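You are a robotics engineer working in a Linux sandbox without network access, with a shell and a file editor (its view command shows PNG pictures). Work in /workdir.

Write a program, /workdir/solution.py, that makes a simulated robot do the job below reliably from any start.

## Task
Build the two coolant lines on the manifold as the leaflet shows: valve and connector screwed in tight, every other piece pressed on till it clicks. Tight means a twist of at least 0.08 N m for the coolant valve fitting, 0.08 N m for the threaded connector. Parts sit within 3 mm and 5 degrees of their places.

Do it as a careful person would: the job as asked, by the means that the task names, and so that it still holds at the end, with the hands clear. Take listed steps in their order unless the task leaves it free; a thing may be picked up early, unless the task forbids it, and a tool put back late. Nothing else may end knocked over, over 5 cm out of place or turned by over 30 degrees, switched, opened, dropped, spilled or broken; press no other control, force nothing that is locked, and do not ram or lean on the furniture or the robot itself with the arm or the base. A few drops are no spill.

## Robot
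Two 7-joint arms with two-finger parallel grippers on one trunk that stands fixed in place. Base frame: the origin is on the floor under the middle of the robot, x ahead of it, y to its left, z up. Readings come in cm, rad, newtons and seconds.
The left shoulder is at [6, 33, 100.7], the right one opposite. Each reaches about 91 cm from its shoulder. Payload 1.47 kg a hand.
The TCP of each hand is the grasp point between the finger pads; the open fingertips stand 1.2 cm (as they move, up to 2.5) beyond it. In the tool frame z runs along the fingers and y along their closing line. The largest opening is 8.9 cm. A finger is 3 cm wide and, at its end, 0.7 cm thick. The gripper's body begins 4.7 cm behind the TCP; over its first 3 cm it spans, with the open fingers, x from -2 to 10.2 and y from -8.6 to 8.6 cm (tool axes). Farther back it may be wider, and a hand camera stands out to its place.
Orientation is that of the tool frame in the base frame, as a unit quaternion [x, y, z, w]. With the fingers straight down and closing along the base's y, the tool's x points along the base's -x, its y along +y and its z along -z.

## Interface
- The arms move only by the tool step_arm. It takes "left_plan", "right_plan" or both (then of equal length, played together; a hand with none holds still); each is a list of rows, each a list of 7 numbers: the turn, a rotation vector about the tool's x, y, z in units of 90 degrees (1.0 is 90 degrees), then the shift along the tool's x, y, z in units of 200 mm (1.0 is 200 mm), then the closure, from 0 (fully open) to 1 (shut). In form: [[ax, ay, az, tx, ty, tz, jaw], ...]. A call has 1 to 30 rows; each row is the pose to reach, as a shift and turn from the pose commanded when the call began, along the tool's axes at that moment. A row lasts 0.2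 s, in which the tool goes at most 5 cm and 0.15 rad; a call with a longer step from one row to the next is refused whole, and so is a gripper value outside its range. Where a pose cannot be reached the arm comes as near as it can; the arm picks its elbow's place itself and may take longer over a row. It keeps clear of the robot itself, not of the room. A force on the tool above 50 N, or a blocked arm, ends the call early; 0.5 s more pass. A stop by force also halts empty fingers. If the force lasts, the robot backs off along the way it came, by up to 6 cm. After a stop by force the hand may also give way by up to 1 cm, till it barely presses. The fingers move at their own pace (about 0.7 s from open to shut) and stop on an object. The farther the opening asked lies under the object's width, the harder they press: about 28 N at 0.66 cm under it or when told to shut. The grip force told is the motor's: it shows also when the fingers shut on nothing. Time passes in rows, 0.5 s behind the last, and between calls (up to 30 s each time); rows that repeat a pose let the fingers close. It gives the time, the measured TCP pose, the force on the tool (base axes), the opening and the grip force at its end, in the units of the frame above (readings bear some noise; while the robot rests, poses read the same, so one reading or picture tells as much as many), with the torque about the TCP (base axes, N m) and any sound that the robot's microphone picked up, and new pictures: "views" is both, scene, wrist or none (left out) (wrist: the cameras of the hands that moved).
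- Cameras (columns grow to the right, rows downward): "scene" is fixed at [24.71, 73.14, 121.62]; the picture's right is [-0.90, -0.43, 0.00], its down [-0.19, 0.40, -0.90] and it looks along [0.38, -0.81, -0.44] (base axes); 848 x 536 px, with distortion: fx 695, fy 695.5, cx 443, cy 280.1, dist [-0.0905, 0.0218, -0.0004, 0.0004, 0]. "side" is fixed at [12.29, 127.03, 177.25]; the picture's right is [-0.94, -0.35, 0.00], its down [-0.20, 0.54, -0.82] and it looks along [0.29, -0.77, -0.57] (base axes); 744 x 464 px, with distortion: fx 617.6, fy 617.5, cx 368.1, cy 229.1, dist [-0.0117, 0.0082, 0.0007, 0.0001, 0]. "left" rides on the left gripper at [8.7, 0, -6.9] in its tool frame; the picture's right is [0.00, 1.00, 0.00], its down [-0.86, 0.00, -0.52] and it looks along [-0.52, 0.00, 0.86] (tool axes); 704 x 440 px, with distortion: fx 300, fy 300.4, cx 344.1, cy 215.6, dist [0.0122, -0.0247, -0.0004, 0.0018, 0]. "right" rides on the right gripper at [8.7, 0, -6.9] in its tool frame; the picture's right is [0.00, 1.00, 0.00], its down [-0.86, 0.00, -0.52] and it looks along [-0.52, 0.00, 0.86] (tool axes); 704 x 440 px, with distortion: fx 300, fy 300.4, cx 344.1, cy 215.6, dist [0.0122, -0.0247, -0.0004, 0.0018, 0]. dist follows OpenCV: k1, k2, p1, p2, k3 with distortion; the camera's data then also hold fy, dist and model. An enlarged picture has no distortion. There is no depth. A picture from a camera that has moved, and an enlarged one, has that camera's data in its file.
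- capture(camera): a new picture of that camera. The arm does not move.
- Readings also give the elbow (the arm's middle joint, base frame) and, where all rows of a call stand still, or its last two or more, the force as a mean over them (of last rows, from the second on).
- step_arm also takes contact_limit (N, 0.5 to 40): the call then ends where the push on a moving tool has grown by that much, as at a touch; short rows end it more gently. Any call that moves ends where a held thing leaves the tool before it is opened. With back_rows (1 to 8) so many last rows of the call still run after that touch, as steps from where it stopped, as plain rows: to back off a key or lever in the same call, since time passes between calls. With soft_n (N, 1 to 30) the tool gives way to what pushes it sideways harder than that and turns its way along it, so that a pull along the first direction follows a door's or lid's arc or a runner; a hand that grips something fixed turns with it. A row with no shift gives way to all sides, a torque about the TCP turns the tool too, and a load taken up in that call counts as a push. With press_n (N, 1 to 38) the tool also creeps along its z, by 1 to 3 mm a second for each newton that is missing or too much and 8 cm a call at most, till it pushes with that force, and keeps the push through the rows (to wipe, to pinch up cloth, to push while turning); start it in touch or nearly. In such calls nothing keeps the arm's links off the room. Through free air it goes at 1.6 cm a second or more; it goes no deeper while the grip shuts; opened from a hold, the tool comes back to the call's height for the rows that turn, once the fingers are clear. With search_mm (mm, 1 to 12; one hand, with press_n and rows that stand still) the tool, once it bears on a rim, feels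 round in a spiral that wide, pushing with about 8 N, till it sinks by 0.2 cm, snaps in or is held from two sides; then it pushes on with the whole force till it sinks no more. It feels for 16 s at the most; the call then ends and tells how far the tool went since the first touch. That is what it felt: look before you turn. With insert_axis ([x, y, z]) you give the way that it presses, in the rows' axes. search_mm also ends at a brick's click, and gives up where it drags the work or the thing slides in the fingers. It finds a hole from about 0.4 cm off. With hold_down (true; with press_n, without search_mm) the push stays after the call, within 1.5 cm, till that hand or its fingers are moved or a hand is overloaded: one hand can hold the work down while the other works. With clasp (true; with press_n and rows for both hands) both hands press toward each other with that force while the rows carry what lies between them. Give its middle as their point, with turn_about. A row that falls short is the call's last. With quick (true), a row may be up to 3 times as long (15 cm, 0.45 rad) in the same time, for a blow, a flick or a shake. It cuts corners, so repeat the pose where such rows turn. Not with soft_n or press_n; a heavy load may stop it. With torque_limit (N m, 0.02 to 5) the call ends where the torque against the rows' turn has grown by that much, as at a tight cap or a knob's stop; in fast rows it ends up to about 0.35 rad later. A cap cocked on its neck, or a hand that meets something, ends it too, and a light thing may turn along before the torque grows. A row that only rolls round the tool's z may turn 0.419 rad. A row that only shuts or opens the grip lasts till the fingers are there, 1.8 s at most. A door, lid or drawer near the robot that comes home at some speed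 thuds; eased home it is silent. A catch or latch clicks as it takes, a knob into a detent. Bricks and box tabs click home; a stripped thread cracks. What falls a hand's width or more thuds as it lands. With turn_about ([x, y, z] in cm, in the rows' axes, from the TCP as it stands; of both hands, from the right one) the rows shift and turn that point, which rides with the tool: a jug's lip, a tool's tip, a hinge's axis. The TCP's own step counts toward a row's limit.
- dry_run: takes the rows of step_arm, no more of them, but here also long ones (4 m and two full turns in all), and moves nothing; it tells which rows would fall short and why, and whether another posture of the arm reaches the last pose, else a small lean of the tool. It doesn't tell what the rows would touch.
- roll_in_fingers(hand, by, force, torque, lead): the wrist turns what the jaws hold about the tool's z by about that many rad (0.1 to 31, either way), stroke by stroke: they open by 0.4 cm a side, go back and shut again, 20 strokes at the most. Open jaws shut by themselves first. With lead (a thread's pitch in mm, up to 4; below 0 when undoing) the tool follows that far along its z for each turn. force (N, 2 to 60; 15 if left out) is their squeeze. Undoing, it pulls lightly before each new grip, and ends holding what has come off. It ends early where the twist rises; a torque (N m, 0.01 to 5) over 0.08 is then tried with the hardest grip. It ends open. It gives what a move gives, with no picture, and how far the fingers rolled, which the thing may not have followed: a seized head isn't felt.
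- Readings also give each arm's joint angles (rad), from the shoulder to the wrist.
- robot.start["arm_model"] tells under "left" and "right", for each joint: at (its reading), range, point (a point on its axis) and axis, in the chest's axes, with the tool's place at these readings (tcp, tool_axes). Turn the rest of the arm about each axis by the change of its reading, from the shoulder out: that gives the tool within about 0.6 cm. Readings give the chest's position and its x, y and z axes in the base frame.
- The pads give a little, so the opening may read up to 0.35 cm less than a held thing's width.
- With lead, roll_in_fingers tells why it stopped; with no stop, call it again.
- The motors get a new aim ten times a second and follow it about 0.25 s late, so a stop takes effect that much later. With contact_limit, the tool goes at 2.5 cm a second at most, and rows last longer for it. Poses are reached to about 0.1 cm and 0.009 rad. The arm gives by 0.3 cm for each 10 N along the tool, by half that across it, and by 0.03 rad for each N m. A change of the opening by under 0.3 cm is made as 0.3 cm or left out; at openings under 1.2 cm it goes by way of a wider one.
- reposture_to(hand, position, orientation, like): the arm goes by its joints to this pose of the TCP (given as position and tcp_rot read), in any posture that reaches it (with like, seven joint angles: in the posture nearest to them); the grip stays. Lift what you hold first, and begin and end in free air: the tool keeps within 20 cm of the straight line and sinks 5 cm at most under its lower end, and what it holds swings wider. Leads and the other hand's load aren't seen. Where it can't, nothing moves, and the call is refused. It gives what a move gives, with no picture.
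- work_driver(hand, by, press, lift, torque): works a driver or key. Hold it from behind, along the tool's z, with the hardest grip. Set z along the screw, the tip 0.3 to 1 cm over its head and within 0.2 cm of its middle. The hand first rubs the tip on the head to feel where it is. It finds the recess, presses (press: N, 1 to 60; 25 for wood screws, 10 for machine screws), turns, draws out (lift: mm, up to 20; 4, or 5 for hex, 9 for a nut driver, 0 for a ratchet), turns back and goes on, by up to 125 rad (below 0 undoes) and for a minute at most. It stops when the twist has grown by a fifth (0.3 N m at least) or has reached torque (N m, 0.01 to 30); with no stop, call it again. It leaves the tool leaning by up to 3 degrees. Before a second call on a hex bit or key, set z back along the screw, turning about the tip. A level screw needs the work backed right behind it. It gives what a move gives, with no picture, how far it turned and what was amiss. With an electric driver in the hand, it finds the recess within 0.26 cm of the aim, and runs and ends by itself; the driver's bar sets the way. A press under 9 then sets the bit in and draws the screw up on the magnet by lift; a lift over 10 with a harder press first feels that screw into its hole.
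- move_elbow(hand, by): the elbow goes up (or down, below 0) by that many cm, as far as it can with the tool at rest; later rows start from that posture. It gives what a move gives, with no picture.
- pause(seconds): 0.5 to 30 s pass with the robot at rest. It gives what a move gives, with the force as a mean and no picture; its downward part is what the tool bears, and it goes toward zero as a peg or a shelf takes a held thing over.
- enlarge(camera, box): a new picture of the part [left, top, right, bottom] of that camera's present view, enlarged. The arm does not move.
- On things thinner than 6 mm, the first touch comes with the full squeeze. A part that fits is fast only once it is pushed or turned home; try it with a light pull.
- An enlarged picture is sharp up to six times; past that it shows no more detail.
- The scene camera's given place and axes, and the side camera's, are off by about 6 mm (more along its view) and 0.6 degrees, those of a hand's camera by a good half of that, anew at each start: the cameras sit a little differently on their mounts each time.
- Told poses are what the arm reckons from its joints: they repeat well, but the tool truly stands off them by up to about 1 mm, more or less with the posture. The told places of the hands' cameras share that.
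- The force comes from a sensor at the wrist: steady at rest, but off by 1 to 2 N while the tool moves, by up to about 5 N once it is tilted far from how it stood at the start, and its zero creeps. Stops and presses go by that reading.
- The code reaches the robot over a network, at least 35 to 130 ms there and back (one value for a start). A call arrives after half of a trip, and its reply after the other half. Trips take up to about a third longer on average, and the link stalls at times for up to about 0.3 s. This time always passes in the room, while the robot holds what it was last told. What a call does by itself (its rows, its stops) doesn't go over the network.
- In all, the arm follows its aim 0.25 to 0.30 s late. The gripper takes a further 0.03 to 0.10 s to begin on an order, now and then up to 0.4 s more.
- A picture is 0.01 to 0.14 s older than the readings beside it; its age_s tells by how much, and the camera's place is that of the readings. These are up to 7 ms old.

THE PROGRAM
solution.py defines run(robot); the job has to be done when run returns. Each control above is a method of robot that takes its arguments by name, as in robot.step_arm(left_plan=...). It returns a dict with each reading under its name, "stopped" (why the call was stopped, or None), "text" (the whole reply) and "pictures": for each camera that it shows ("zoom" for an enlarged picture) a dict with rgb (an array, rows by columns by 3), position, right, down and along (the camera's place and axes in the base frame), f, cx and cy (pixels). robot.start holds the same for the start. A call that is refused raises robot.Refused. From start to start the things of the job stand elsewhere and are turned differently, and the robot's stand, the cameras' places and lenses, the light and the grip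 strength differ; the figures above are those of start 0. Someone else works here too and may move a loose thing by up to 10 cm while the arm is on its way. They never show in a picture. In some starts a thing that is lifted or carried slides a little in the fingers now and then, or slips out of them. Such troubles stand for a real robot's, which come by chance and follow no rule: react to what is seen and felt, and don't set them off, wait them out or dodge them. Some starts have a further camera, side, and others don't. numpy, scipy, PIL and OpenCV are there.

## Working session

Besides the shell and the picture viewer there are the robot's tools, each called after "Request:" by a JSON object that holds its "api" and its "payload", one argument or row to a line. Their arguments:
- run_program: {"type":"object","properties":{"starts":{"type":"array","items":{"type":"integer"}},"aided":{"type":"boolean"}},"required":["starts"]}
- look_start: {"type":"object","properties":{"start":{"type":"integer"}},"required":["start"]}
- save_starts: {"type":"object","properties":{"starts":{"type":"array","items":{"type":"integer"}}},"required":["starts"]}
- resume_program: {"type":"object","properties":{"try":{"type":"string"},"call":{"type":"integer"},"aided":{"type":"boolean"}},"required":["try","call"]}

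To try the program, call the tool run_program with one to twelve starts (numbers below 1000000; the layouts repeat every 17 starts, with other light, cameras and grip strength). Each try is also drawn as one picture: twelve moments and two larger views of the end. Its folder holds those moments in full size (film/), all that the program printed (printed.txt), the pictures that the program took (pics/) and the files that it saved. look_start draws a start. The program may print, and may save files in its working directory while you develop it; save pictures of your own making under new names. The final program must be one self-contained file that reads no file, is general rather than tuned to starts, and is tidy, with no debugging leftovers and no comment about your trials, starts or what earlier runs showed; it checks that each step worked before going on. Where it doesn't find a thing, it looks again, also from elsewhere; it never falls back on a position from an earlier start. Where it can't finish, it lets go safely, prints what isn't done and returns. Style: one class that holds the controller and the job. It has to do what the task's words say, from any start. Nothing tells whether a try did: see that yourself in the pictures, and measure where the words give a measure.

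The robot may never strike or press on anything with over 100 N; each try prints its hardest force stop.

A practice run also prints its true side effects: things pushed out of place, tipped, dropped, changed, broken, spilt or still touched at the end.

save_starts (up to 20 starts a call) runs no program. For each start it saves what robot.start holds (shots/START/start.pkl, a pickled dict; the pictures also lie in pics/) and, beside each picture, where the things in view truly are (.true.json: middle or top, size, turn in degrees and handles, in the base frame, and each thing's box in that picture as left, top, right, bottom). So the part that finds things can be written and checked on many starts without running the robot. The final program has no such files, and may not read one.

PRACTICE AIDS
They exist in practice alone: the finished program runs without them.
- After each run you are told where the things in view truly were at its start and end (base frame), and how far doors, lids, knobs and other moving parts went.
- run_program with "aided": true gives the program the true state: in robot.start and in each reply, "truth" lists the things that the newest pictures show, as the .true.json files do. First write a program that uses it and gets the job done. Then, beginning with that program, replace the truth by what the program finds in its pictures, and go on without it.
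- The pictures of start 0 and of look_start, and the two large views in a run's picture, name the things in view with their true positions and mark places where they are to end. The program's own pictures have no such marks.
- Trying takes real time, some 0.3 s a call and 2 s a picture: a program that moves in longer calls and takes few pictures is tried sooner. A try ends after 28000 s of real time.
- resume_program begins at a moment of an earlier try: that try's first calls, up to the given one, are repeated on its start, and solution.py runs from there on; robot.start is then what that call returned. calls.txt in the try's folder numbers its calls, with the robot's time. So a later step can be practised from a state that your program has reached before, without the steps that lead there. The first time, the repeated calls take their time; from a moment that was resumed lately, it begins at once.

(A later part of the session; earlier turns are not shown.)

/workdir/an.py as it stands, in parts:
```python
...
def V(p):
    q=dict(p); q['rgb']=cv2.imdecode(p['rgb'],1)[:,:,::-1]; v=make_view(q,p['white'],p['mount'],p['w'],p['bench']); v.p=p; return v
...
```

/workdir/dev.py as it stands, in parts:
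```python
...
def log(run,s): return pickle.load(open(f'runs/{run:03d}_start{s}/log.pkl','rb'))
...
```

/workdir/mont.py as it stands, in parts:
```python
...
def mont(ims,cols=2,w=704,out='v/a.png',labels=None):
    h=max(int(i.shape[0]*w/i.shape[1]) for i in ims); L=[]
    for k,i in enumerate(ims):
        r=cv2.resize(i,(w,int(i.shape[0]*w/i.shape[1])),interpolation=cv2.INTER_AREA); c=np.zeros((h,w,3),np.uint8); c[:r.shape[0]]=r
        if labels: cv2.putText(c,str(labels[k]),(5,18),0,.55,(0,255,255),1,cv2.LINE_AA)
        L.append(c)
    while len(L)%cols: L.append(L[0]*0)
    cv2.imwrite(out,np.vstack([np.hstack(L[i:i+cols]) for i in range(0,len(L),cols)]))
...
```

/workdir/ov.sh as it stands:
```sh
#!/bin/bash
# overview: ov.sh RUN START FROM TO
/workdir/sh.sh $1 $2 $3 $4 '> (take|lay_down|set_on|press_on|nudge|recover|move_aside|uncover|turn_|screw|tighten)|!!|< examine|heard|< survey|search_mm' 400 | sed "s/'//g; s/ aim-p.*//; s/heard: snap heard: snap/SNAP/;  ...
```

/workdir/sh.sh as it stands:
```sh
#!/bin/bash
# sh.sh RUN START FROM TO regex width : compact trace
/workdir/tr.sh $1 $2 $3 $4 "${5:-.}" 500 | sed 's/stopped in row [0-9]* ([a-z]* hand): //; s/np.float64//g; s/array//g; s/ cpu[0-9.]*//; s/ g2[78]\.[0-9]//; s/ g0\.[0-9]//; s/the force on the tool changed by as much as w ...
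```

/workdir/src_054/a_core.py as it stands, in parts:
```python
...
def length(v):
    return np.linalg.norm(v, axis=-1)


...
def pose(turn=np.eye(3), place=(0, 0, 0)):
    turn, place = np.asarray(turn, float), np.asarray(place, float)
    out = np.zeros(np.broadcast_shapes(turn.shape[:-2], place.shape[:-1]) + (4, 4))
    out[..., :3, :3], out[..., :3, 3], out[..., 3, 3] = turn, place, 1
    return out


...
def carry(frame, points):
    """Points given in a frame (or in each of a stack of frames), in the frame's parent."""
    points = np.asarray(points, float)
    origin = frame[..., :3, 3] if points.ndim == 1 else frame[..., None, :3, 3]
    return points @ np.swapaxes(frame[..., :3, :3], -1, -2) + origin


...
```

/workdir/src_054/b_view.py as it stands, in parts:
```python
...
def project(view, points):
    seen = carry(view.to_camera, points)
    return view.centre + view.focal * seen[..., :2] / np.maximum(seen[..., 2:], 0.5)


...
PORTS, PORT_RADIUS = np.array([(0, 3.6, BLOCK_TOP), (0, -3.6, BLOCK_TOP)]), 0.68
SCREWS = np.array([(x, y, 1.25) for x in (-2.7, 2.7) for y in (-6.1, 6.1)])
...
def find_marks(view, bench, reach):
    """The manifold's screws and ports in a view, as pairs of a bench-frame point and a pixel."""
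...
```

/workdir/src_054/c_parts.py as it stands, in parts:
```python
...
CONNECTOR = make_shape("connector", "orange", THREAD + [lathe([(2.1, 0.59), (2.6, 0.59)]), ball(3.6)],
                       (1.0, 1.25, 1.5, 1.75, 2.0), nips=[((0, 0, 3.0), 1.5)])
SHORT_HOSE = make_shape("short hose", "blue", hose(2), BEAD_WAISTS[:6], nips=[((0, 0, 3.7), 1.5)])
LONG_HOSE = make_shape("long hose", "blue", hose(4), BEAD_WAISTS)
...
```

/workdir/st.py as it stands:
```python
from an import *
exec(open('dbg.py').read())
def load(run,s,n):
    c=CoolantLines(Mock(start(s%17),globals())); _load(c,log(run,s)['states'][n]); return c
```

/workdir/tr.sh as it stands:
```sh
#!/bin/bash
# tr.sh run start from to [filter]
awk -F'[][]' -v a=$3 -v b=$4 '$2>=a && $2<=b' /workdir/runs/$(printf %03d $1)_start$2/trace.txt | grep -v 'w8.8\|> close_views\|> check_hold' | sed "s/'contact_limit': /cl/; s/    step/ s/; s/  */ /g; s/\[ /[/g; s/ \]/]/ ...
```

```bash
cd /workdir; ./sh.sh 54 10 305 335 '.' 220; ./sh.sh 54 10 378 396 'pinch|s l|s r' 220;  python an.py 54 10 | tr ' ' '\n' | grep -v survey | tr '\n' ' '
```

```text
[305] s r {cl8} p[7.87 -22.62 8.22] F[-0.01 1.4 -0.1] Tz-0.07 w2.2 aim-p[0.04 0.06 -0.04] n4 q[-0.22 0.85 0.48 1.56 0.09 0.44 -0.93]
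[306] < check_hold axis[-0.86 -0. -0.51] x[-0. 1. 0.01] foot[0.08 0. 2.54]
[306] > lay_down 
[307] go r n9 p[-1.76 -21.81 8.07] q[0.74 0.57 -0.43 2.1 0.19 0.02 0.24] dq0.01
[308] s r {cl8} p[-1.82 -21.75 5.26] F[0.2 0. -0.4] Tz0.01 w2.2 aim-p[0.05 -0.03 0.04] n3 q[0.7 0.63 -0.38 2.09 0.2 -0.04 0.24]
[309] s r {cl2.5} p[-1.7 -21.76 4.18] F[0.6 0. -0.2] Tz0.01 w2.2 TOUCH aim-p[0. 0. 0.] n10 q[0.68 0.66 -0.36 2.08 0.2 -0.06 0.24]
[310] s r p[-1.7 -21.76 4.18] F[0.5 0.3 -0.5] Tz-0.02 w3.02 aim-p[0. 0. 0.] n2 q[0.68 0.66 -0.36 2.08 0.2 -0.06 0.24]
[311] s r {cl8} p[-1.69 -21.8 8.19] F[0.4 0.6 -0.7] Tz-0.05 w3.02 aim-p[-0.01 0.04 -0.01] n4 q[0.74 0.56 -0.43 2.1 0.19 0.03 0.24]
[311] > carry_out valve
[311] > take valve
[311] fitting_pinch left merit2.07 val2.77 w3.11 d0.39 z[0.5 0. -0.87] axis[0.86 0. -0.51] foot[-2.52 0.46 3.58]
[315] go r n41 STRAYED p[-24.85 -33.2 32.98] q[0.03 -0.39 0.09 2.19 0.04 1.35 1.61] dq0.26
[316] go r n1 p[-24.84 -33.19 33.01] q[0.03 -0.39 0.09 2.19 0.04 1.35 1.61] dq0.00
[319] go l n17 p[2.41 17.9 8.28] q[-0.03 0.62 0.17 1.79 0.23 0.46 0.76] dq0.01
[322] go l n24 p[5.74 22.92 9.43] q[-0.09 0.72 0.27 1.56 -0.67 0.73 -1.1] dq0.02
[323] fitting_pinch left merit1.75 val2.32 w2.29 d0.36 z[0.17 0.26 -0.95] axis[0.98 0. -0.18] foot[-2.54 -0.05 2.73]
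[325] go l n14 p[6.9 19.46 9.87] q[-0.12 0.89 0.5 1.3 -0.8 1.04 -2.56] dq0.01
[326] elbow 0.3 moved0.11 q[-0.08 0.87 0.43 1.31 -0.74 1.01 -2.58] dq0.14
[328] s l p[6.84 19.43 9.79] F[0.5 -1.1 -0.6] Tz0.05 w3.49 aim-p[0.11 0.18 0.01] n2 q[-0.08 0.87 0.43 1.31 -0.74 1.01 -2.58]
[329] s l {cl8} p[6.8 18.85 6.45] F[0.3 -1. -0.6] Tz0.04 w3.49 aim-p[0.15 0.2 -0.03] n4 q[-0.07 0.92 0.41 1.31 -0.76 0.96 -2.54]
[330] s l {cl8} p[7.04 19.04 6.41] F[0.4 -0.9 -0.9] Tz0.04 w3.49 aim-p[-0.09 0.01 0.01] n2 q[-0.06 0.93 0.4 1.28 -0.76 0.98 -2.54]
[331] s l {cl3} p[6.96 19.52 4.68] F[0.6 -1.3 -0.2] Tz0.07 w3.49 TOUCH aim-p[0. 0. 0.] n10 q[-0.07 0.95 0.39 1.3 -0.77 0.94 -2.53]
[332] s l p[6.96 19.52 4.68] F[0.7 -1.2 -0.2] Tz0.06 w3.49 aim-p[0. -0.01 0.02] n2 q[-0.07 0.95 0.39 1.3 -0.77 0.94 -2.53]
[332] !! Setback: the fingers met something beside the valve.
[332] > recover 
[333] s l {cl15} p[6.88 19.52 8.07] F[0.6 -0.9 -0.8] Tz0.05 w3.49 aim-p[0.08 0. 0.05] n4 q[-0.07 0.89 0.41 1.31 -0.74 0.99 -2.56]
[333] > survey 
[378] fitting_pinch left merit2.22 val2.83 w3.13 d0.40 z[0.5 -0. -0.87] axis[0.88 0. -0.48] foot[-2.28 0.47 3.37]
[388] fitting_pinch left merit1.75 val2.31 w2.29 d0.38 z[0.17 0.25 -0.95] axis[0.98 -0. -0.18] foot[-2.55 -0.04 2.71]
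[392] s l p[6.94 19.59 9.82] F[0.3 -0.8 -0.9] Tz0.04 w3.49 aim-p[0.02 0.01 -0.02] n2 q[0.02 0.83 0.26 1.32 -0.6 0.96 -2.64]
[393] s l {cl8} p[6.99 19.03 6.42] F[0.4 -0.9 -0.9] Tz0.06 w3.49 aim-p[-0.03 -0. 0.] n4 q[0.04 0.89 0.24 1.31 -0.62 0.91 -2.61]
[394] s l {cl3} p[6.86 19.48 4.65] F[0.2 -0.9 -0.3] Tz0.05 w3.49 TOUCH aim-p[0. 0. 0.] n10 q[0.03 0.92 0.24 1.32 -0.62 0.88 -2.61]
[395] s l p[6.86 19.47 4.66] F[0.4 -0.9 -0.5] Tz0.06 w3.49 aim-p[-0. 0. 0.01] n2 q[0.03 0.92 0.24 1.32 -0.62 0.88 -2.61]
[396] s l {cl15} p[6.87 19.48 8.14] F[0.4 -0.9 -1.1] Tz0.05 w3.49 aim-p[-0.01 -0.01 -0.] n4 q[0.02 0.86 0.26 1.32 -0.61 0.94 -2.63]
32:c117:close_ 33:c120:close_ 34:c123:nudge 53:c182:close_ 54:c184:close_ 55:c186:take 56:c194:check_ 57:c203:close_ 58:c207:close_ 59:c211:take 60:c218:check_ 61:c232:close_ 62:c235:close_ 63:c237:nudge 82:c293:close_ 83:c296:close_ 84:c299:take 85:c306:check_ 86:c320:close_ 87:c323:close_ 88:c327:take 107:c385:close_ 108:c388:close_ 109:c391:take 128:c454:close_ 129:c457:close_ 130:c460:take 149:c520:close_ 150:c523:close_ 151:c526:take 
```

```bash
cd /workdir; python an.py 54 10 '[57,58,60,86,87,88,107,108,109]' 3 520
```

```text
(no output)
```

View /workdir/v/a.png

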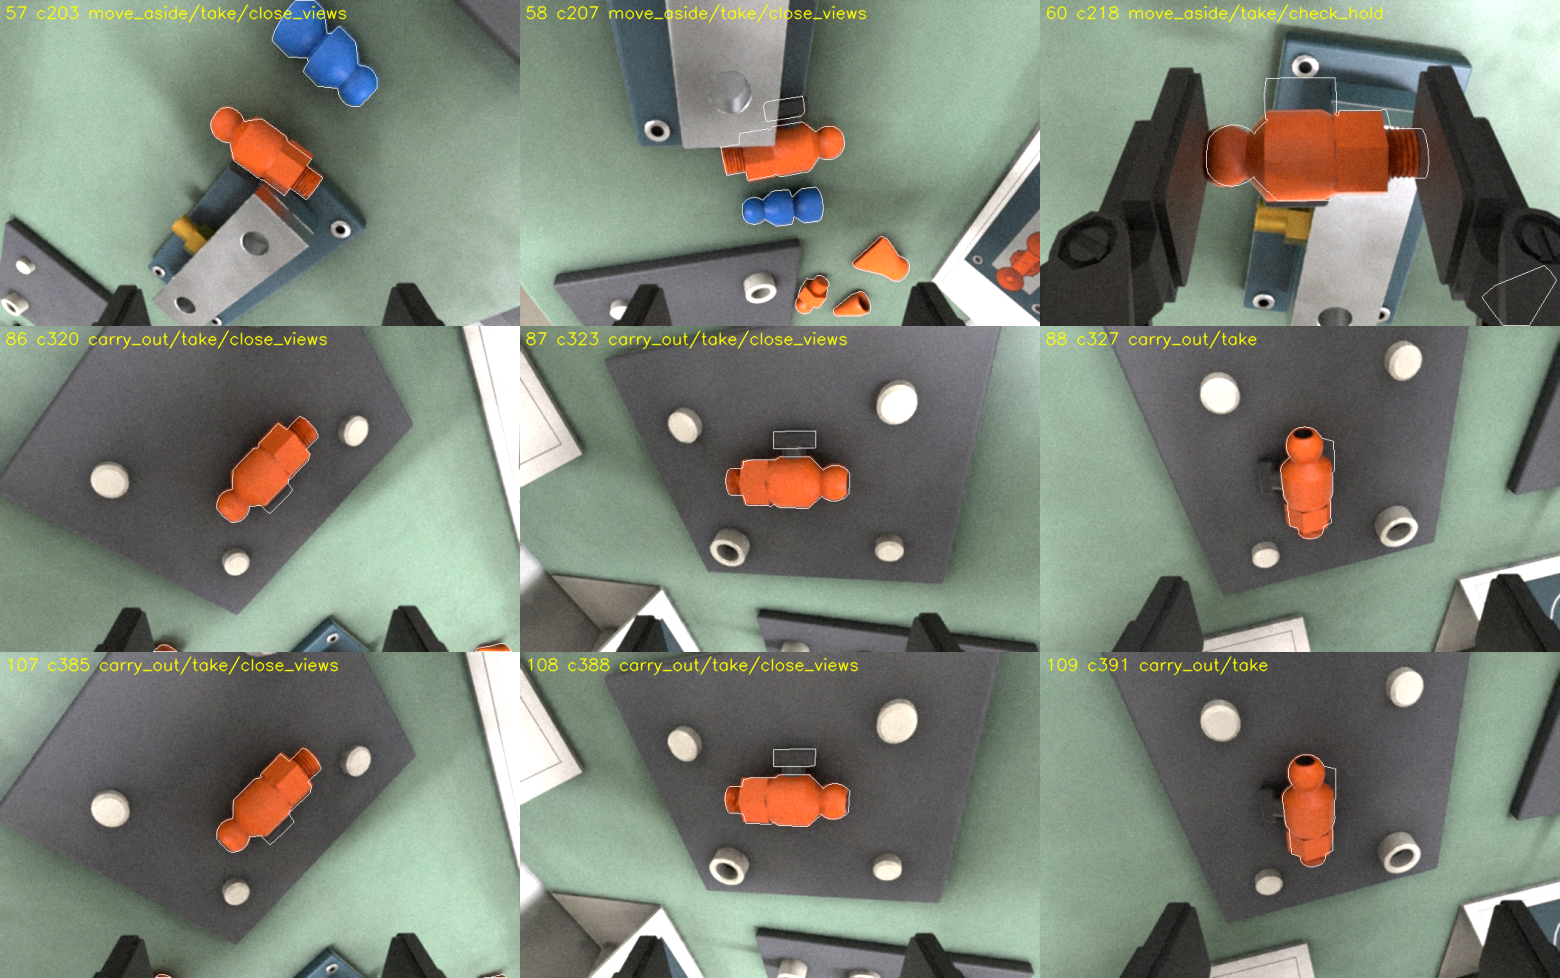

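```bash
cd /workdir; ./sh.sh 54 9 186 360 'pinch|check_hold|!!|> take|TOUCH' 200;  echo; ./sh.sh 54 9 469 705 'pinch|check_hold|!!|TOUCH' 200; python an.py 54 9 | tr ' ' '\n' | grep -v survey | tr '\n' ' '
```

```text
[186] < check_hold axis[-0.94 -0. -0.34] x[-0.02 1. 0.04] foot[-0.13 0.01 2.07]
[194] > take valve
[194] fitting_pinch right merit2.91 val3.38 w3.21 d0.77 z[-0. -0. -1.] axis[0.99 0. -0.11] foot[-3.7 0.51 2.07]
[201] fitting_pinch right merit2.53 val2.81 w3.21 d0.55 z[0. 0. -1.] axis[1. 0. -0.03] foot[-3.71 0.51 1.99]
[211] < check_hold axis[1. 0. 0.04] x[0.04 -0.17 -0.98] foot[-3.79 0.45 1.52]
[211] !! Setback: the valve is not held in a way that fits.
[218] s r {cl2.5} p[13.94 -19.01 2.68] F[0.35 0.36 0.] Tz0.02 w3.15 TOUCH aim-p[0. 0. 0.] n11 q[-0.62 0.44 0.03 2.18 0.05 0.51 -1.41]
[263] > take valve
[263] fitting_pinch None
[263] > take valve
[263] moving_pinch right merit1.62 val1.11 w5.44 d0.32 z[0. -0. -1.] axis[-0. 1. -0.04] foot[-0.65 -2.69 1.85]
[271] moving_pinch right merit2.31 val1.95 w5.40 d0.70 z[0.5 -0. -0.87] axis[0. -1. -0.] foot[-0.72 2.7 1.47]
[281] < check_hold axis[0. -1. -0.] x[0.07 0. -1.] foot[-0.8 2.7 1.49]
[286] s r {cl2.5} p[13.16 -19.97 2.6] F[0.49 0.08 0.9] Tz0.01 w5.39 TOUCH aim-p[0. 0. 0.] n10 q[-1.1 0.48 0.49 2.2 -0.44 0.53 -2.63]
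[288] > take valve
[288] fitting_pinch right merit1.83 val2.18 w3.21 d0.42 z[0.26 0. -0.97] axis[1. 0. 0.] foot[-4.34 0.51 2.]
[295] fitting_pinch None
[295] > take valve
[295] moving_pinch right merit2.54 val1.98 w5.41 d0.77 z[0. 0. -1.] axis[0. -1. -0.01] foot[-0.65 2.7 1.4]
[302] moving_pinch right merit2.62 val2.07 w5.41 d0.76 z[0. 0. -1.] axis[0. -1. -0.01] foot[0. 2.7 1.4]
[312] < check_hold axis[0. -1. -0.01] x[0.25 0.01 -0.97] foot[0.05 2.7 1.44]
[317] > take valve
[317] fitting_pinch None
[317] > take valve
[317] moving_pinch right merit2.63 val2.06 w5.40 d0.71 z[-0.17 -0. -0.98] axis[-0. -1. 0.] foot[-0.76 2.7 1.46]
[324] moving_pinch right merit2.54 val2.00 w5.41 d0.74 z[0. 0. -1.] axis[-0. -1. -0.01] foot[0. 2.7 1.43]
[333] < check_hold axis[-0. -1. -0.01] x[0.25 0.01 -0.97] foot[0.02 2.7 1.48]
[338] > take valve
[338] fitting_pinch right merit2.91 val3.49 w3.22 d0.63 z[0.12 0.12 -0.98] axis[0.99 0. -0.17] foot[-3.23 0.51 2.45]
[345] fitting_pinch right merit3.03 val3.40 w3.23 d0.70 z[0.12 0.12 -0.98] axis[0.99 0. -0.16] foot[-2.62 0.51 2.28]
[357] < check_hold axis[0.99 0. -0.16] x[-0.15 0.22 -0.96] foot[-2.6 0.49 2.29]

[469] fitting_pinch right merit2.54 val2.80 w2.20 d0.62 z[-0.17 0. -0.98] axis[0.99 0. -0.14] foot[-2.45 -0. 2.11]
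[476] !! Setback: the connector is not where it was.
[525] fitting_pinch None
[525] moving_pinch right merit2.55 val2.73 w3.64 d0.74 z[0.01 -0.17 -0.98] axis[0.01 1. 0.04] foot[0.43 -1.8 1.67]
[533] moving_pinch right merit2.22 val2.40 w3.61 d0.53 z[0. 0. -1.] axis[0. 1. 0.01] foot[0.97 -1.8 1.82]
[546] < check_hold axis[0. 1. 0.01] x[1. 0. -0.02] foot[1.06 -1.8 1.85]
[551] fitting_pinch right merit2.01 val2.35 w2.20 d0.41 z[-0.17 -0. -0.98] axis[0.99 0. -0.17] foot[-2.4 0. 2.38]
[557] fitting_pinch None
[557] moving_pinch right merit2.52 val2.57 w2.20 d0.49 z[-0. -0. -1.] axis[-1. 0. -0.01] foot[1.5 0. 1.99]
[564] moving_pinch right merit2.65 val2.81 w2.20 d0.57 z[0. 0. -1.] axis[1. 0. 0.] foot[-2.22 0. 1.88]
[574] < check_hold axis[1. 0. 0.] x[0. -1. -0.02] foot[-2.2 0. 1.84]
[579] fitting_pinch right merit1.51 val1.86 w2.20 d0.36 z[-0.17 0. -0.98] axis[0.99 -0. -0.17] foot[-2.39 0. 2.43]
[585] fitting_pinch None
[585] moving_pinch right merit2.58 val2.68 w2.19 d0.52 z[-0. -0. -1.] axis[-1. 0. -0.01] foot[2.22 0. 1.96]
[592] moving_pinch right merit2.65 val2.75 w2.19 d0.55 z[-0. -0. -1.] axis[-1. 0. -0.] foot[1.86 -0. 1.9]
[605] < check_hold axis[-1. 0. -0.] x[-0. 1. 0.08] foot[1.92 -0. 1.87]
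[612] fitting_pinch right merit2.22 val2.57 w2.19 d0.40 z[0.17 -0. -0.98] axis[0.98 -0. -0.17] foot[-2.4 0. 2.4]
[618] fitting_pinch None
[618] moving_pinch right merit2.64 val2.75 w2.20 d0.55 z[0. 0. -1.] axis[1. -0. -0.] foot[-1.5 -0. 1.9]
[625] moving_pinch right merit2.68 val2.79 w2.20 d0.56 z[-0. -0. -1.] axis[1. -0. -0.] foot[-2.22 0. 1.9]
[638] < check_hold axis[1. -0. -0.] x[0. -1. 0.02] foot[-2.22 0. 1.89]
[643] fitting_pinch right merit1.84 val2.15 w2.20 d0.37 z[0.17 0. -0.98] axis[0.98 -0. -0.18] foot[-2.39 0. 2.43]
[650] fitting_pinch None
[650] moving_pinch right merit2.40 val2.44 w2.19 d0.38 z[0.17 -0. -0.98] axis[0.98 -0. -0.18] foot[-0.93 0. 2.43]
[656] moving_pinch right merit2.67 val2.83 w2.19 d0.58 z[-0. -0. -1.] axis[-1. 0. -0.] foot[2.22 0. 1.87]
[666] < check_hold axis[-1. 0. -0.] x[0. 1. -0.08] foot[2.26 0. 1.84]
[671] fitting_pinch right merit1.85 val2.42 w2.19 d0.37 z[0.17 0. -0.98] axis[0.99 -0. -0.17] foot[-2.76 0. 2.41]
[677] fitting_pinch None
[677] moving_pinch right merit2.59 val2.70 w2.19 d0.54 z[-0. -0. -1.] axis[1. -0. -0.] foot[-2.22 0. 1.91]
[684] moving_pinch right merit2.72 val2.83 w2.19 d0.57 z[0. 0. -1.] axis[1. -0. -0.01] foot[-1.5 0. 1.89]
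[697] < check_hold axis[1. -0. -0.01] x[-0. -1. -0.07] foot[-1.47 0. 1.9]
[703] !! Setback: the fingers cannot get at the connector.
25:c82:close_ 26:c85:close_ 27:c87:take 28:c94:check_ 29:c103:close_ 30:c106:close_ 31:c108:take 32:c115:check_ 33:c125:close_ 34:c128:close_ 35:c133:take 36:c141:check_ 37:c151:close_ 38:c154:close_ 39:c156:take 40:c163:check_ 41:c172:close_ 42:c176:close_ 43:c179:take 44:c186:check_ 45:c197:close_ 46:c201:close_ 47:c204:take 48:c211:check_ 67:c268:close_ 68:c271:close_ 69:c274:take 70:c281:check_ 71:c292:close_ 72:c295:close_ 73:c299:close_ 74:c302:close_ 75:c305:take 76:c312:check_ 77:c321:close_ 78:c324:close_ 79:c326:take 80:c333:check_ 81:c342:close_ 82:c345:close_ 83:c350:take 84:c357:check_ 85:c363:check_ 86:c374:close_ 87:c376:close_ 88:c391:close_ 89:c393:close_ 90:c409:close_ 91:c412:close_ 92:c449:close_ 93:c452:close_ 94:c467:close_ 95:c469:close_ 96:c473:close_ 97:c476:close_ 116:c530:close_ 117:c533:close_ 118:c538:take 119:c546:check_ 120:c554:close_ 121:c557:close_ 122:c561:close_ 123:c564:close_ 124:c567:take 125:c574:check_ 126:c582:close_ 127:c585:close_ 128:c589:close_ 129:c592:close_ 130:c598:take 131:c605:check_ 132:c615:close_ 133:c618:close_ 134:c622:close_ 135:c625:close_ 136:c631:take 137:c638:check_ 138:c646:close_ 139:c650:close_ 140:c653:close_ 141:c656:close_ 142:c659:take 143:c666:check_ 144:c674:close_ 145:c677:close_ 146:c681:close_ 147:c684:close_ 148:c690:take 149:c697:check_ 166:c768:close_ 167:c771:close_ 168:c774:take 169:c781:check_ 170:c790:close_ 171:c793:close_ 172:c797:close_ 173:c800:close_ 174:c803:take 175:c810:check_ 176:c818:close_ 177:c821:close_ 178:c825:close_ 179:c828:close_ 180:c831:take 181:c838:check_ 182:c847:close_ 183:c850:close_ 184:c854:close_ 185:c857:close_ 186:c861:take 187:c868:check_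 188:c877:close_ 189:c880:close_ 190:c884:close_ 191:c887:close_ 192:c890:take 193:c897:check_ 194:c905:close_ 195:c908:close_ 196:c912:close_ 197:c915:close_ 198:c918:take 199:c926:check_ 218:c980:close_ 219:c983:close_ 220:c987:close_ 221:c990:close_ 222:c996:take 223:c1003:check_ 224:c1011:close_ 225:c1015:close_ 226:c1018:close_ 227:c1021:close_ 228:c1024:take 229:c1031:check_ 230:c1039:close_ 231:c1042:close_ 232:c1046:close_ 233:c1049:close_ 234:c1055:take 235:c1062:check_ 236:c1070:close_ 237:c1074:close_ 238:c1077:close_ 239:c1080:close_ 240:c1086:take 241:c1093:check_ 242:c1102:close_ 243:c1105:close_ 244:c1109:close_ 245:c1113:close_ 246:c1117:take 247:c1124:check_ 248:c1134:close_ 249:c1137:close_ 250:c1141:close_ 251:c1144:close_ 252:c1150:take 253:c1157:check_ 
```

```bash
cd /workdir; cat > u1.py <<'E'
from an import *
import glob
for run,ss in((53,[0,2,3,4,5,6]),(54,[1,3,7,8,9,10,11,12,13,14,15,16])):
  for s in ss:
    P=log(run,s)['pics']; out=[]
    for h in('left','right'):
        q=[p for p in P if p['hand']==h and p['tag']!='calibrate_hand']
        if not q: continue
        p=q[-1]; m=[t for p2 in P for t in (p2['truth'] or []) if 'manifold' in t['name']]
        zs=[]
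        for p in q:
            if p['tag'].endswith('take') and p['truth']:
                c=p['tool'][:3,3]
                n,f=min(p['parts'],key=lambda e:length(e[1][:2,3]-c[:2]))
                mid=carry(p['bench']@f,SH[n].middle)
                t=min([t for t in p['truth'] if 'centre' in t],key=lambda t:length(np.array(t['centre'])-mid))
                if SH[n] in(CONNECTOR,SHORT_HOSE,LONG_HOSE): zs.append(mid-np.array(t['centre']))
        print(run,s,h,'bench',np.round(p['bench'][:3,3],2),'mount',np.round(p['mount']*[57,57,57,1,1,1,100],2),'dz',np.round([z[2] for z in zs[:8]],2))
E
python u1.py
```

```text
53 0 left bench [62.    5.12 71.91] mount [ 0.07  0.1   0.49 -0.15 -0.34  0.19 -0.  ] dz [-0.12]
53 0 right bench [62.01  5.15 71.96] mount [ 0.12 -0.24 -0.06  0.1   0.29 -0.28 -0.15] dz [-0.   -0.04  0.03]
53 2 left bench [62.    0.22 72.03] mount [-0.14  0.09  0.52 -0.28 -0.14 -0.29 -0.01] dz [-0.05 -0.04]
53 2 right bench [62.01  0.24 71.97] mount [-0.28  0.19  0.28  0.08 -0.11 -0.11 -0.26] dz [-0.02  0.01]
53 3 left bench [62.01 -9.67 71.93] mount [ 0.12  0.48 -0.39 -0.01  0.18  0.62 -0.14] dz [-0.05]
53 3 right bench [61.95 -9.71 72.01] mount [ 0.09 -0.66 -0.29  0.23 -0.08  0.13 -0.13] dz [-0.08 -0.03]
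53 4 right bench [ 51.07 -36.58  72.04] mount [-0.29 -0.03  0.16 -0.13  0.34 -0.   -0.07] dz [-0.01  0.01  0.02  0.1 ]
53 5 left bench [67.08 -4.74 71.91] mount [-0.3  -0.08 -0.06 -0.09  0.16  0.13  0.01] dz [-0.04]
53 5 right bench [66.91 -4.75 72.01] mount [-0.14 -0.11  0.2  -0.   -0.28  0.38  0.07] dz [-0.03  0.01  0.04  0.04  0.05  0.05  0.05 -0.01]
53 6 right bench [ 51.08 -36.6   71.96] mount [ 0.37  0.09  0.    0.05  0.23  0.1  -0.31] dz [-0.   -0.11 -0.09  0.05]
54 1 left bench [67.06  5.13 72.02] mount [-0.17 -0.1   0.05 -0.08  0.45 -0.23  0.1 ] dz [-0.01 -0.03  0.06  0.06]
54 1 right bench [67.05  5.18 71.99] mount [-0.01 -0.    0.1   0.2  -0.08  0.11 -0.05] dz []
54 3 left bench [61.99 -9.67 71.97] mount [ 0.04  0.37 -0.35  0.02  0.18  0.58 -0.1 ] dz []
54 3 right bench [61.96 -9.71 71.97] mount [ 0.17 -0.57 -0.26  0.19 -0.08  0.18 -0.08] dz [-0.06]
54 7 right bench [ 51.04 -36.6   71.94] mount [ 0.07 -0.04 -0.36 -0.22  0.1  -0.33 -0.48] dz [-0.03 -0.01 -0.03 -0.08]
54 8 left bench [62.03 -4.85 72.  ] mount [-0.12 -0.51 -0.18  0.46 -0.03 -0.07 -0.25] dz [0.04 0.04]
54 8 right bench [61.9  -4.83 71.9 ] mount [-0.33  0.08 -0.32  0.18 -0.14  0.07 -0.07] dz [-0.17 -0.07]
54 9 right bench [ 51.02 -36.61  71.88] mount [-0.81 -0.88  0.9  -0.07 -0.17  0.51  0.21] dz [-0.32 -0.42 -0.41 -0.4  -0.43 -0.42 -0.39 -0.4 ]
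54 10 left bench [67.07  5.23 71.96] mount [ 0.14  0.06  0.5  -0.23  0.09 -0.46 -0.11] dz []
54 10 right bench [66.99  5.13 71.96] mount [-0.15 -0.14  0.03 -0.23 -0.45  0.4  -0.37] dz [-0.]
54 11 left bench [61.86  0.17 72.  ] mount [-0.11  0.28 -0.19 -0.14  0.23  0.21  0.14] dz [ 0.02 -0.    0.02  0.05]
54 11 right bench [62.01  0.1  71.94] mount [ 0.07 -0.25  0.15 -0.12  0.15 -0.01 -0.06] dz [-0.03]
54 12 left bench [62.08 -9.76 71.96] mount [-0.2  -0.   -0.2  -0.16 -0.49 -0.3  -0.22] dz [-0.09 -0.05  0.04]
54 12 right bench [62.01 -9.81 71.91] mount [-0.13  0.45  0.09 -0.18 -0.02 -0.76 -0.01] dz [-0.12]
54 13 left bench [61.99 -4.95 71.96] mount [-0.05  0.36 -0.05  0.04  0.34 -0.1  -0.33] dz []
54 13 right bench [62.05 -4.78 71.93] mount [-0.34 -0.14 -0.18  0.71 -0.14  0.72 -1.93] dz [-0.01  0.1  -0.13  0.09]
54 14 left bench [67.    5.3  71.87] mount [ 0.22  0.33 -0.17 -0.07  0.01 -0.4  -0.41] dz [-0.09 -0.06]
54 14 right bench [66.98  5.19 71.96] mount [-0.37 -0.01 -0.12  0.01 -0.62  0.53 -0.01] dz [-0.02  0.02 -0.04]
54 15 left bench [66.83  5.17 72.05] mount [-0.1   0.17 -0.1   0.06  0.32 -0.55 -0.3 ] dz [0.08 0.18]
54 15 right bench [66.95  5.19 71.93] mount [-0.14  0.2  -0.01  0.33 -0.17 -0.57 -0.11] dz [-0.01 -0.02]
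54 16 left bench [62.07  0.14 71.97] mount [-0.02 -0.4  -0.13  0.03  0.07  0.26 -0.33] dz [0.09]
54 16 right bench [62.    0.21 71.9 ] mount [-0.2   0.03  0.09 -0.15  0.   -0.17 -0.19] dz [-0.11 -0.17 -0.07 -0.03]
```

```bash
cd /workdir; cat > u2.py <<'E'
from an import *
run,s=int(sys.argv[1]),int(sys.argv[2]); h=sys.argv[3]
P=log(run,s)['pics']; C=[p for p in P if p['tag']=='calibrate_hand' and p['hand']==h]
last=[p for p in P if p['hand']==h][-1]
ims=[]
for p in C:
    q=dict(p); q['bench']=last['bench']; q['mount']=last['mount']; v=V(q)
    im=np.clip(v.rgb*1.2,0,255).astype(np.uint8)[:,:,::-1].copy()
    for pt in np.vstack([SCREWS,PORTS]): cv2.circle(im,tuple(map(int,project(v,pt))),3,(0,0,255),-1)
    M=find_marks(v,pose(),0.4)
    for pt,px in M: cv2.circle(im,tuple(map(int,px)),10,(0,255,0),2)
    print(len(M),np.round(v.eye,1),np.round([length(project(v,pt)-px)*length(pt-v.eye)/v.focal for pt,px in M],2))
    ims.append(im)
mont(ims,3,520)
E
python u2.py 54 9 right
```

```text
3 [ 3.9 -5.3 25.3] [0.08 0.03 0.  ]
5 [-17.3  12.4  15.2] [0.05 0.12 0.05 0.07 0.05]
6 [-0.7  7.3 25.3] [0.   0.09 0.04 0.14 0.12 0.07]
4 [-16.1 -13.8  15.2] [0.15 0.14 0.25 0.17]
5 [-8.4  5.9 24.5] [0.   0.07 0.04 0.07 0.07]
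4 [-8.  -1.1 25.3] [0.04 0.05 0.04 0.04]
4 [-8.6 14.9 19.8] [0.07 0.   0.03 0.05]
```

View /workdir/v/a.png

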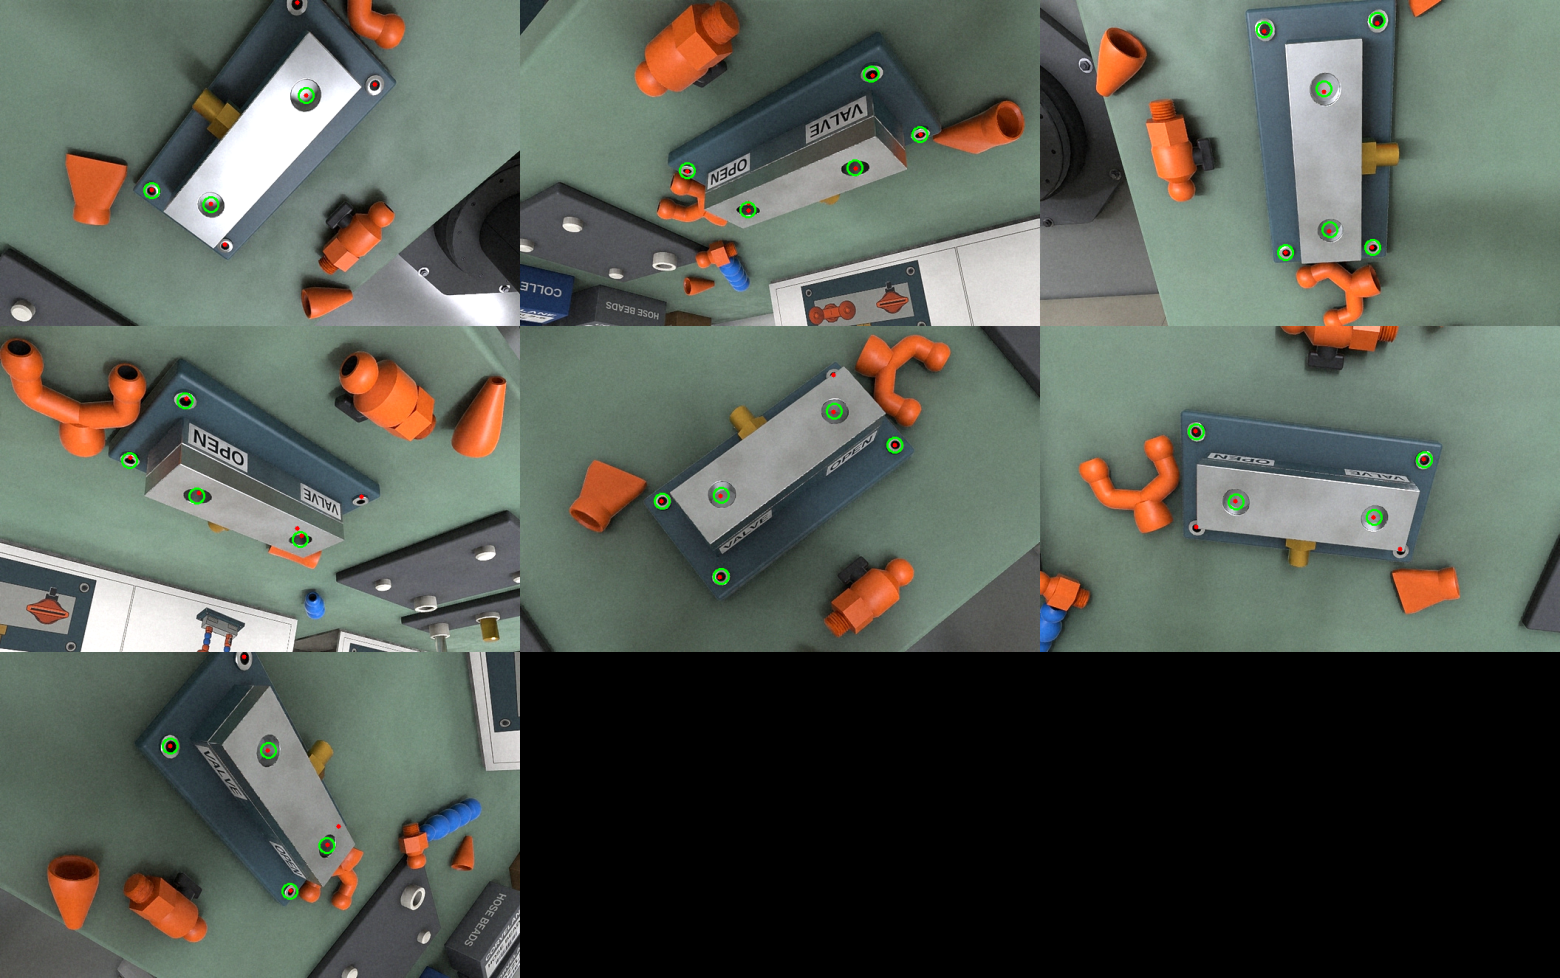

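```bash
cd /workdir; ./ov.sh 54 1 780 1100 170 | head -40; ./sh.sh 54 1 790 830 . 200
```

```text
[791] < examine long hose {0.786, aside: 0.071, high: 0.06, tilt: 0.003, twist: -0.0
[791] > take flat nozzle
[814] > set_on flat nozzle
[816] s r p[5.98 -6.67 21.53] F[-0.7 0.1 -0.4] Tz-0.06 w0.0 g22.6 heard: thud the held thing left the tool heard: thud
[816] !! Setback: the arm did not get through: the held thing left the tool; the commanded pose is now the measured one.
[816] > recover 
[883] < survey [(fla, 0.83)]
[883] > take flat nozzle
[883] > move_aside flat nozzle
[883] > uncover flat nozzle
[883] > nudge flat nozzle
[883] !! Setback: the fingers cannot get at the flat nozzle.
[883] > recover 
[929] < survey [(fla, 0.84)]
[929] > take flat nozzle
[929] > move_aside flat nozzle
[929] > uncover flat nozzle
[929] > nudge flat nozzle
[929] !! Setback: the fingers cannot get at the flat nozzle.
[929] > recover 
[970] < survey [(fla, 0.87)]
[970] > take flat nozzle
[970] > move_aside flat nozzle
[970] > uncover flat nozzle
[970] > nudge flat nozzle
[970] !! Setback: the fingers cannot get at the flat nozzle.
[972] !! Not done: flat nozzle
[790] go l n30 p[-7.86 3.23 11.52] q[0.32 0.61 0.19 2.39 0.17 -0.92 0.64] dq0.03
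[791] < examine long hose {'score': 0.786, 'aside': 0.071, 'high': 0.06, 'tilt': 0.003, 'twist': -0.0, 'askew': 0.003}
[791] > carry_out flat nozzle
[791] > take flat nozzle
[791] fitting_pinch right merit2.48 val3.11 w2.03 d0.65 z[0.34 -0. -0.94] axis[-1. -0. -0.09] foot[-0.7 0. 1.56]
[793] go l n19 p[-25.3 35.71 32.83] q[-0.43 -0.39 0.17 2.19 0.07 1.34 1.21] dq0.14
[797] go r n17 p[3.75 -12.47 10.41] q[0.36 0.73 -0.01 1.53 0.22 0.57 1.05] dq0.03
[801] go r n36 p[3.86 -15.25 10.25] q[0.33 0.66 -0.03 1.75 -1.23 0.19 -0.89] dq0.02
[802] elbow -0.3 moved0.09 q[0.13 0.67 0.22 1.73 -1.4 0.3 -0.83] dq1.02
[803] fitting_pinch right merit2.48 val3.31 w2.03 d0.65 z[0.34 0. -0.94] axis[-1. -0. -0.09] foot[-0.7 0. 1.54]
[806] go r n28 p[10.4 -12.79 8.46] q[0.23 1.01 0.24 1.1 -0.46 0.75 0.57] dq0.01
[808] s r p[10.39 -12.8 8.46] F[-0.4 -0.1 -0.3] Tz0.0 w3.25 aim-p[0.08 -0.05 0.02] n2 q[0.23 1.01 0.24 1.11 -0.46 0.75 0.57]
[809] s r {cl8} p[10.41 -12.76 5.14] F[-0.5 -0.3 -0.4] Tz0.01 w3.25 aim-p[0.05 -0.07 0.04] n4 q[0.21 1.07 0.26 1.09 -0.52 0.71 0.6]
[810] s r {cl3} p[10.46 -12.84 2.91] F[-0.6 -0.5 -0.3] Tz0.02 w3.25 aim-p[0.01 -0.01 0.07] n10 q[0.22 1.12 0.24 1.08 -0.52 0.68 0.61]
[811] s r p[10.47 -12.87 2.93] F[-0.4 -0.6 0.2] Tz0.01 w2.01 aim-p[-0. 0.02 0.05] n2 q[0.21 1.11 0.25 1.08 -0.52 0.68 0.61]
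[812] s r {cl8} p[10.43 -12.89 4.43] F[-0.8 0. -0.4] Tz-0.02 w2.01 aim-p[0.04 0.04 -0.] n4 q[0.21 1.09 0.26 1.09 -0.51 0.69 0.6]
[813] s r {cl8} p[10.46 -12.84 7.88] F[-0.5 0.1 -0.6] Tz-0.02 w2.01 aim-p[-0.03 -0.05 0.05] n4 q[0.21 1.02 0.27 1.1 -0.49 0.74 0.59]
[814] < check_hold axis[-1. -0. -0.09] x[0. 1. 0.] foot[-0.68 0. 1.49]
[814] > set_on flat nozzle
[815] s r p[7.57 -8.77 21.58] F[-0.5 -0.2 -0.4] Tz-0.03 w2.01 aim-p[-0.02 -0.04 -0.11] n13 q[0.06 0.65 0.4 1.59 -0.12 0.26 1.07]
[816] s r p[5.98 -6.67 21.53] F[-0.7 0.1 -0.4] Tz-0.06 w0.0 g22.6 heard: thud the held thing left the tool heard: thud aim-p[0. 0. 0.] n12 q[0.04 0.63 0.46 1.69 0.09 0.11 1.29]
[816] !! Setback: the arm did not get through: the held thing left the tool; the commanded pose is now the measured one.
[816] > recover 
[817] s r p[5.98 -6.64 21.5] F[-0.7 -0.1 -0.4] Tz-0.05 w0.8 aim-p[-0. -0.03 0.03] n2 q[0.04 0.63 0.46 1.69 0.09 0.11 1.29]
[818] s r {cl15} p[5.97 -6.62 22.46] F[-0.4 -0.3 -0.2] Tz-0.03 w0.8 aim-p[0.01 -0.02 0.04] n2 q[0.04 0.62 0.46 1.69 0.1 0.13 1.29]
[818] > survey 
[821] go r n13 p[-8.99 -19.04 27.01] q[-0.01 -0.01 0.4 2.16 -0.34 0.55 0.64] dq0.03
[823] go r n21 p[-9.82 -24.21 8.85] q[0.58 0.9 0.2 1.82 1.6 -1.18 -0.49] dq0.19
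[828] go r n23 p[-8.51 -24.48 17.51] q[0.06 0.76 0.64 1.33 2.31 -1.16 -1.57] dq0.03
[829] elbow 0.0 moved0.04 q[0.06 0.76 0.64 1.34 2.31 -1.16 -1.57] dq2.92
```

```bash
cd /workdir; ./ov.sh 54 7 80 560 170 | head -60; ./sh.sh 54 7 452 475 . 200
```

```text
[93] > lay_down 
[100] > move_aside round nozzle
[100] > take round nozzle
[116] > lay_down 
[124] > move_aside connector
[124] > take connector
[140] > lay_down 
[145] > move_aside short hose
[145] > take short hose
[162] > lay_down 
[170] > take valve
[185] > set_on valve
[203] < examine valve {0.574, aside: 0.022, high: 0.508, tilt: 0.014, twist: -1.695
[203] > turn_in_port valve
[221] < examine valve {0.617, aside: 0.068, high: 0.508, tilt: 0.002, twist: 0.202
[221] > screw_in valve
[234] > tighten valve
[263] < examine valve {0.555, aside: 0.021, high: 0.08, tilt: 0.01, twist: -0.048
[263] > take connector
[283] > set_on connector
[304] < examine connector {0.652, aside: 0.042, high: 0.512, tilt: 0.013, twist: -0.0
[304] > screw_in connector
[316] > tighten connector
[341] < examine connector {0.542, aside: 0.033, high: 0.068, tilt: 0.021, twist: -0.0
[341] > take short hose
[357] > set_on short hose
[385] < examine short hose {0.51, aside: 0.013, high: 0.227, tilt: 0.006, twist: 0.0
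[385] > press_on short hose
[395] s r p[0.05 -3.61 11.01] F[-1.56 -1.13 23.4] Tz0.03 w1.48 SNAP
[406] < examine short hose {0.496, aside: 0.059, high: 0.079, tilt: 0.006, twist: -0.0
[406] > take branch
[412] !! Setback: the branch is not where it was.
[412] > recover 
[452] < survey [(bra, 0.85), (rou, 0.95), (rou, 0.95), (fla, 0.64), (lon, 0.86)]
[452] > take branch
[470] > set_on branch
[471] !! Setback: the arm did not get through: the held thing left the tool; the commanded pose is now the measured one.
[471] > recover 
[472] s r p[-5.22 -22.57 11.75] F[-0.28 1.27 -0.6] Tz-0.02 w0.79 heard: thud, thud heard: thud, thud
[512] < survey [(rou, 0.95), (rou, 0.95), (fla, 0.71), (lon, 0.84)]
[512] !! Setback: the branch is not to be found.
[512] > recover 
[452] < survey [('bra', 0.85), ('rou', 0.95), ('rou', 0.95), ('fla', 0.64), ('lon', 0.86)]
[452] > carry_out branch
[452] > take branch
[452] fitting_pinch right merit2.40 val2.02 w5.50 d0.59 z[0.17 0. -0.98] axis[-0.99 0. -0.1] foot[3.09 0. 1.95]
[456] go r n26 p[-2.36 -15.61 7.43] q[-0.07 -0.05 -0.32 2.68 -0.03 0.5 2.47] dq0.01
[460] go r n27 p[-10.58 -20.41 5.9] q[0.07 -0.2 -0.08 2.99 -1.27 0.75 1.05] dq0.03
[461] fitting_pinch right merit2.45 val2.23 w5.50 d0.73 z[0. 0.01 -1.] axis[-1. 0. 0.09] foot[4.21 -0. 1.09]
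[462] go r n11 p[-6.4 -19.57 7.79] q[-0.01 -0.26 -0.5 2.85 -0.23 0.52 0.52] dq0.01
[464] s r p[-6.41 -19.57 7.79] F[-0.64 -0.07 0.4] Tz0.0 w6.7 aim-p[-0.01 -0.04 0.03] n2 q[-0.01 -0.26 -0.5 2.85 -0.23 0.52 0.52]
[465] s r {cl8} p[-6.43 -19.57 4.43] F[-0.5 -0.21 0.2] Tz0.0 w6.7 aim-p[0.01 -0.04 0.09] n4 q[0.04 -0.1 -0.53 2.87 -0.13 0.36 0.45]
[466] s r {cl3} p[-6.39 -19.57 2.33] F[-0.57 -0.42 0.3] Tz-0.01 w6.7 aim-p[-0.03 -0.03 -0.01] n10 q[0.09 0.01 -0.53 2.87 0.04 0.26 0.33]
[467] s r p[-6.38 -19.58 2.33] F[-0.64 -0.35 0.3] Tz-0.01 w5.47 aim-p[-0.03 -0.02 -0.01] n2 q[0.09 0.01 -0.53 2.87 0.04 0.26 0.33]
[468] s r {cl8} p[-6.35 -19.53 3.8] F[-0.64 -0.21 0.1] Tz-0.01 w5.47 aim-p[-0.04 -0.06 0.03] n5 q[0.06 -0.07 -0.54 2.87 -0.09 0.33 0.42]
[469] s r {cl8} p[-6.38 -19.57 7.33] F[-0.35 0.07 0.] Tz-0.01 w5.47 aim-p[0.04 0.04 -0.03] n4 q[0.05 -0.24 -0.56 2.85 -0.26 0.5 0.54]
[470] < check_hold axis[-1. 0. 0.09] x[-0. 1. -0.] foot[4.18 -0. 1.09]
[470] > set_on branch
[471] s r p[-5.21 -22.55 11.78] F[-0.71 0.99 -0.2] Tz0.02 w0.0 g3.1 the held thing left the tool aim-p[0. 0. 0.] n8 q[0.06 -0.28 -0.37 2.74 -0.69 0.9 0.27]
[471] !! Setback: the arm did not get through: the held thing left the tool; the commanded pose is now the measured one.
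[471] > recover 
[472] s r p[-5.22 -22.57 11.75] F[-0.28 1.27 -0.6] Tz-0.02 w0.79 heard: thud, thud heard: thud, thud aim-p[0.01 0.01 0.03] n2 q[0.06 -0.28 -0.37 2.74 -0.69 0.9 0.27]
[473] s r {cl15} p[-5.25 -22.57 12.73] F[-0.35 1.06 -0.7] Tz-0.01 w0.79 aim-p[0.02 0.01 0.02] n2 q[0.06 -0.31 -0.36 2.73 -0.68 0.94 0.26]
[473] > survey 
[475] go r n5 p[-2.3 -32.72 15.06] q[-0.21 -0.62 -0.64 2.87 -0.94 0.74 -0.19] dq0.01
```

```bash
cd /workdir; grep -l "left the tool" runs/*/trace.txt | tr '\n' ' '; grep -h "left the tool" runs/0[345]*/trace.txt | grep -v '!!' | cut -c1-110; cat t35.py; ls runs/054_start1; python an.py 54 1 | tr ' ' '\n' | tail -56 | head -20 | tr '\n' ' '
```

```text
runs/027_start2/trace.txt runs/047_start2/trace.txt runs/053_start3/trace.txt runs/053_start5/trace.txt runs/054_start1/trace.txt runs/054_start12/trace.txt runs/054_start7/trace.txt [577]    step l  p[ 0.15 -3.7  15.93] F[-0.5  0.1  1.7] Tz0.0 w3.33 g0.0 stopped in row 1 (left hand): the hel
[849]    step r  p[ 2.57 -4.93 18.16] F[-0.4 -0.   0.7] Tz-0.05 w0.0 g23.0 heard: thud stopped in row 10 (righ
[410]    step r {'contact_limit': 8} p[10.48  1.01  7.15] F[ 0.7  0.4 -0.7] Tz0.01 w0.0 g22.4 stopped in row 3
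[1049]    step r  p[ 7.68 -0.47 19.8 ] F[-0.3 -0.7 -1.1] Tz0.03 w0.0 g22.8 heard: thud, thud stopped in row 11
[816]    step r  p[ 5.98 -6.67 21.53] F[-0.7  0.1 -0.4] Tz-0.06 w0.0 g22.6 heard: thud stopped in row 5 (right
[181]    step r  p[2.03 5.94 8.22] F[-0.6  0.6  0.2] Tz0.0 w0.0 g21.5 stopped in row 8 (right hand): the held 
[471]    step r  p[ -5.21 -22.55  11.78] F[-0.71  0.99 -0.2 ] Tz0.02 w0.0 g3.1 stopped in row 8 (right hand): 
import sim,sys,traceback,an
from sim import *
np.set_printoptions(precision=2,suppress=True,linewidth=200)
s=int(sys.argv[1]); txt,c=simulate(s,False); print(txt)
H=with_parts(c.ground,c.loose+c.built()); im=cv2.resize(hshow(H),None,fx=2.4,fy=2.4,interpolation=cv2.INTER_NEAREST); cv2.imwrite(f'/tmp/h{s}.png',im[:,200:-200])
for p in c.loose: print(p.shape.name,middle_of(p),p.frame[:3,2],c.ease(p,c.others(p)),c.ease(p,[]))
import pickle; 
from st import _save
open(f'/tmp/c{s}.pkl','wb').write(_save(c))
calls.txt
film
film.png
log.pkl
pics
printed.txt
solution.py
trace.txt
119:c798:close_ 120:c803:close_ 121:c807:take 122:c814:check_ 123:c824:survey 124:c825:survey 125:c853:survey 126:c854:survey 127:c858:survey 128:c859:survey 129:c865:survey 130:c866:survey 131:c870:survey 132:c871:survey 133:c874:survey 134:c875:survey 135:c878:survey 136:c879:survey 137:c882:survey 138:c883:survey 
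```

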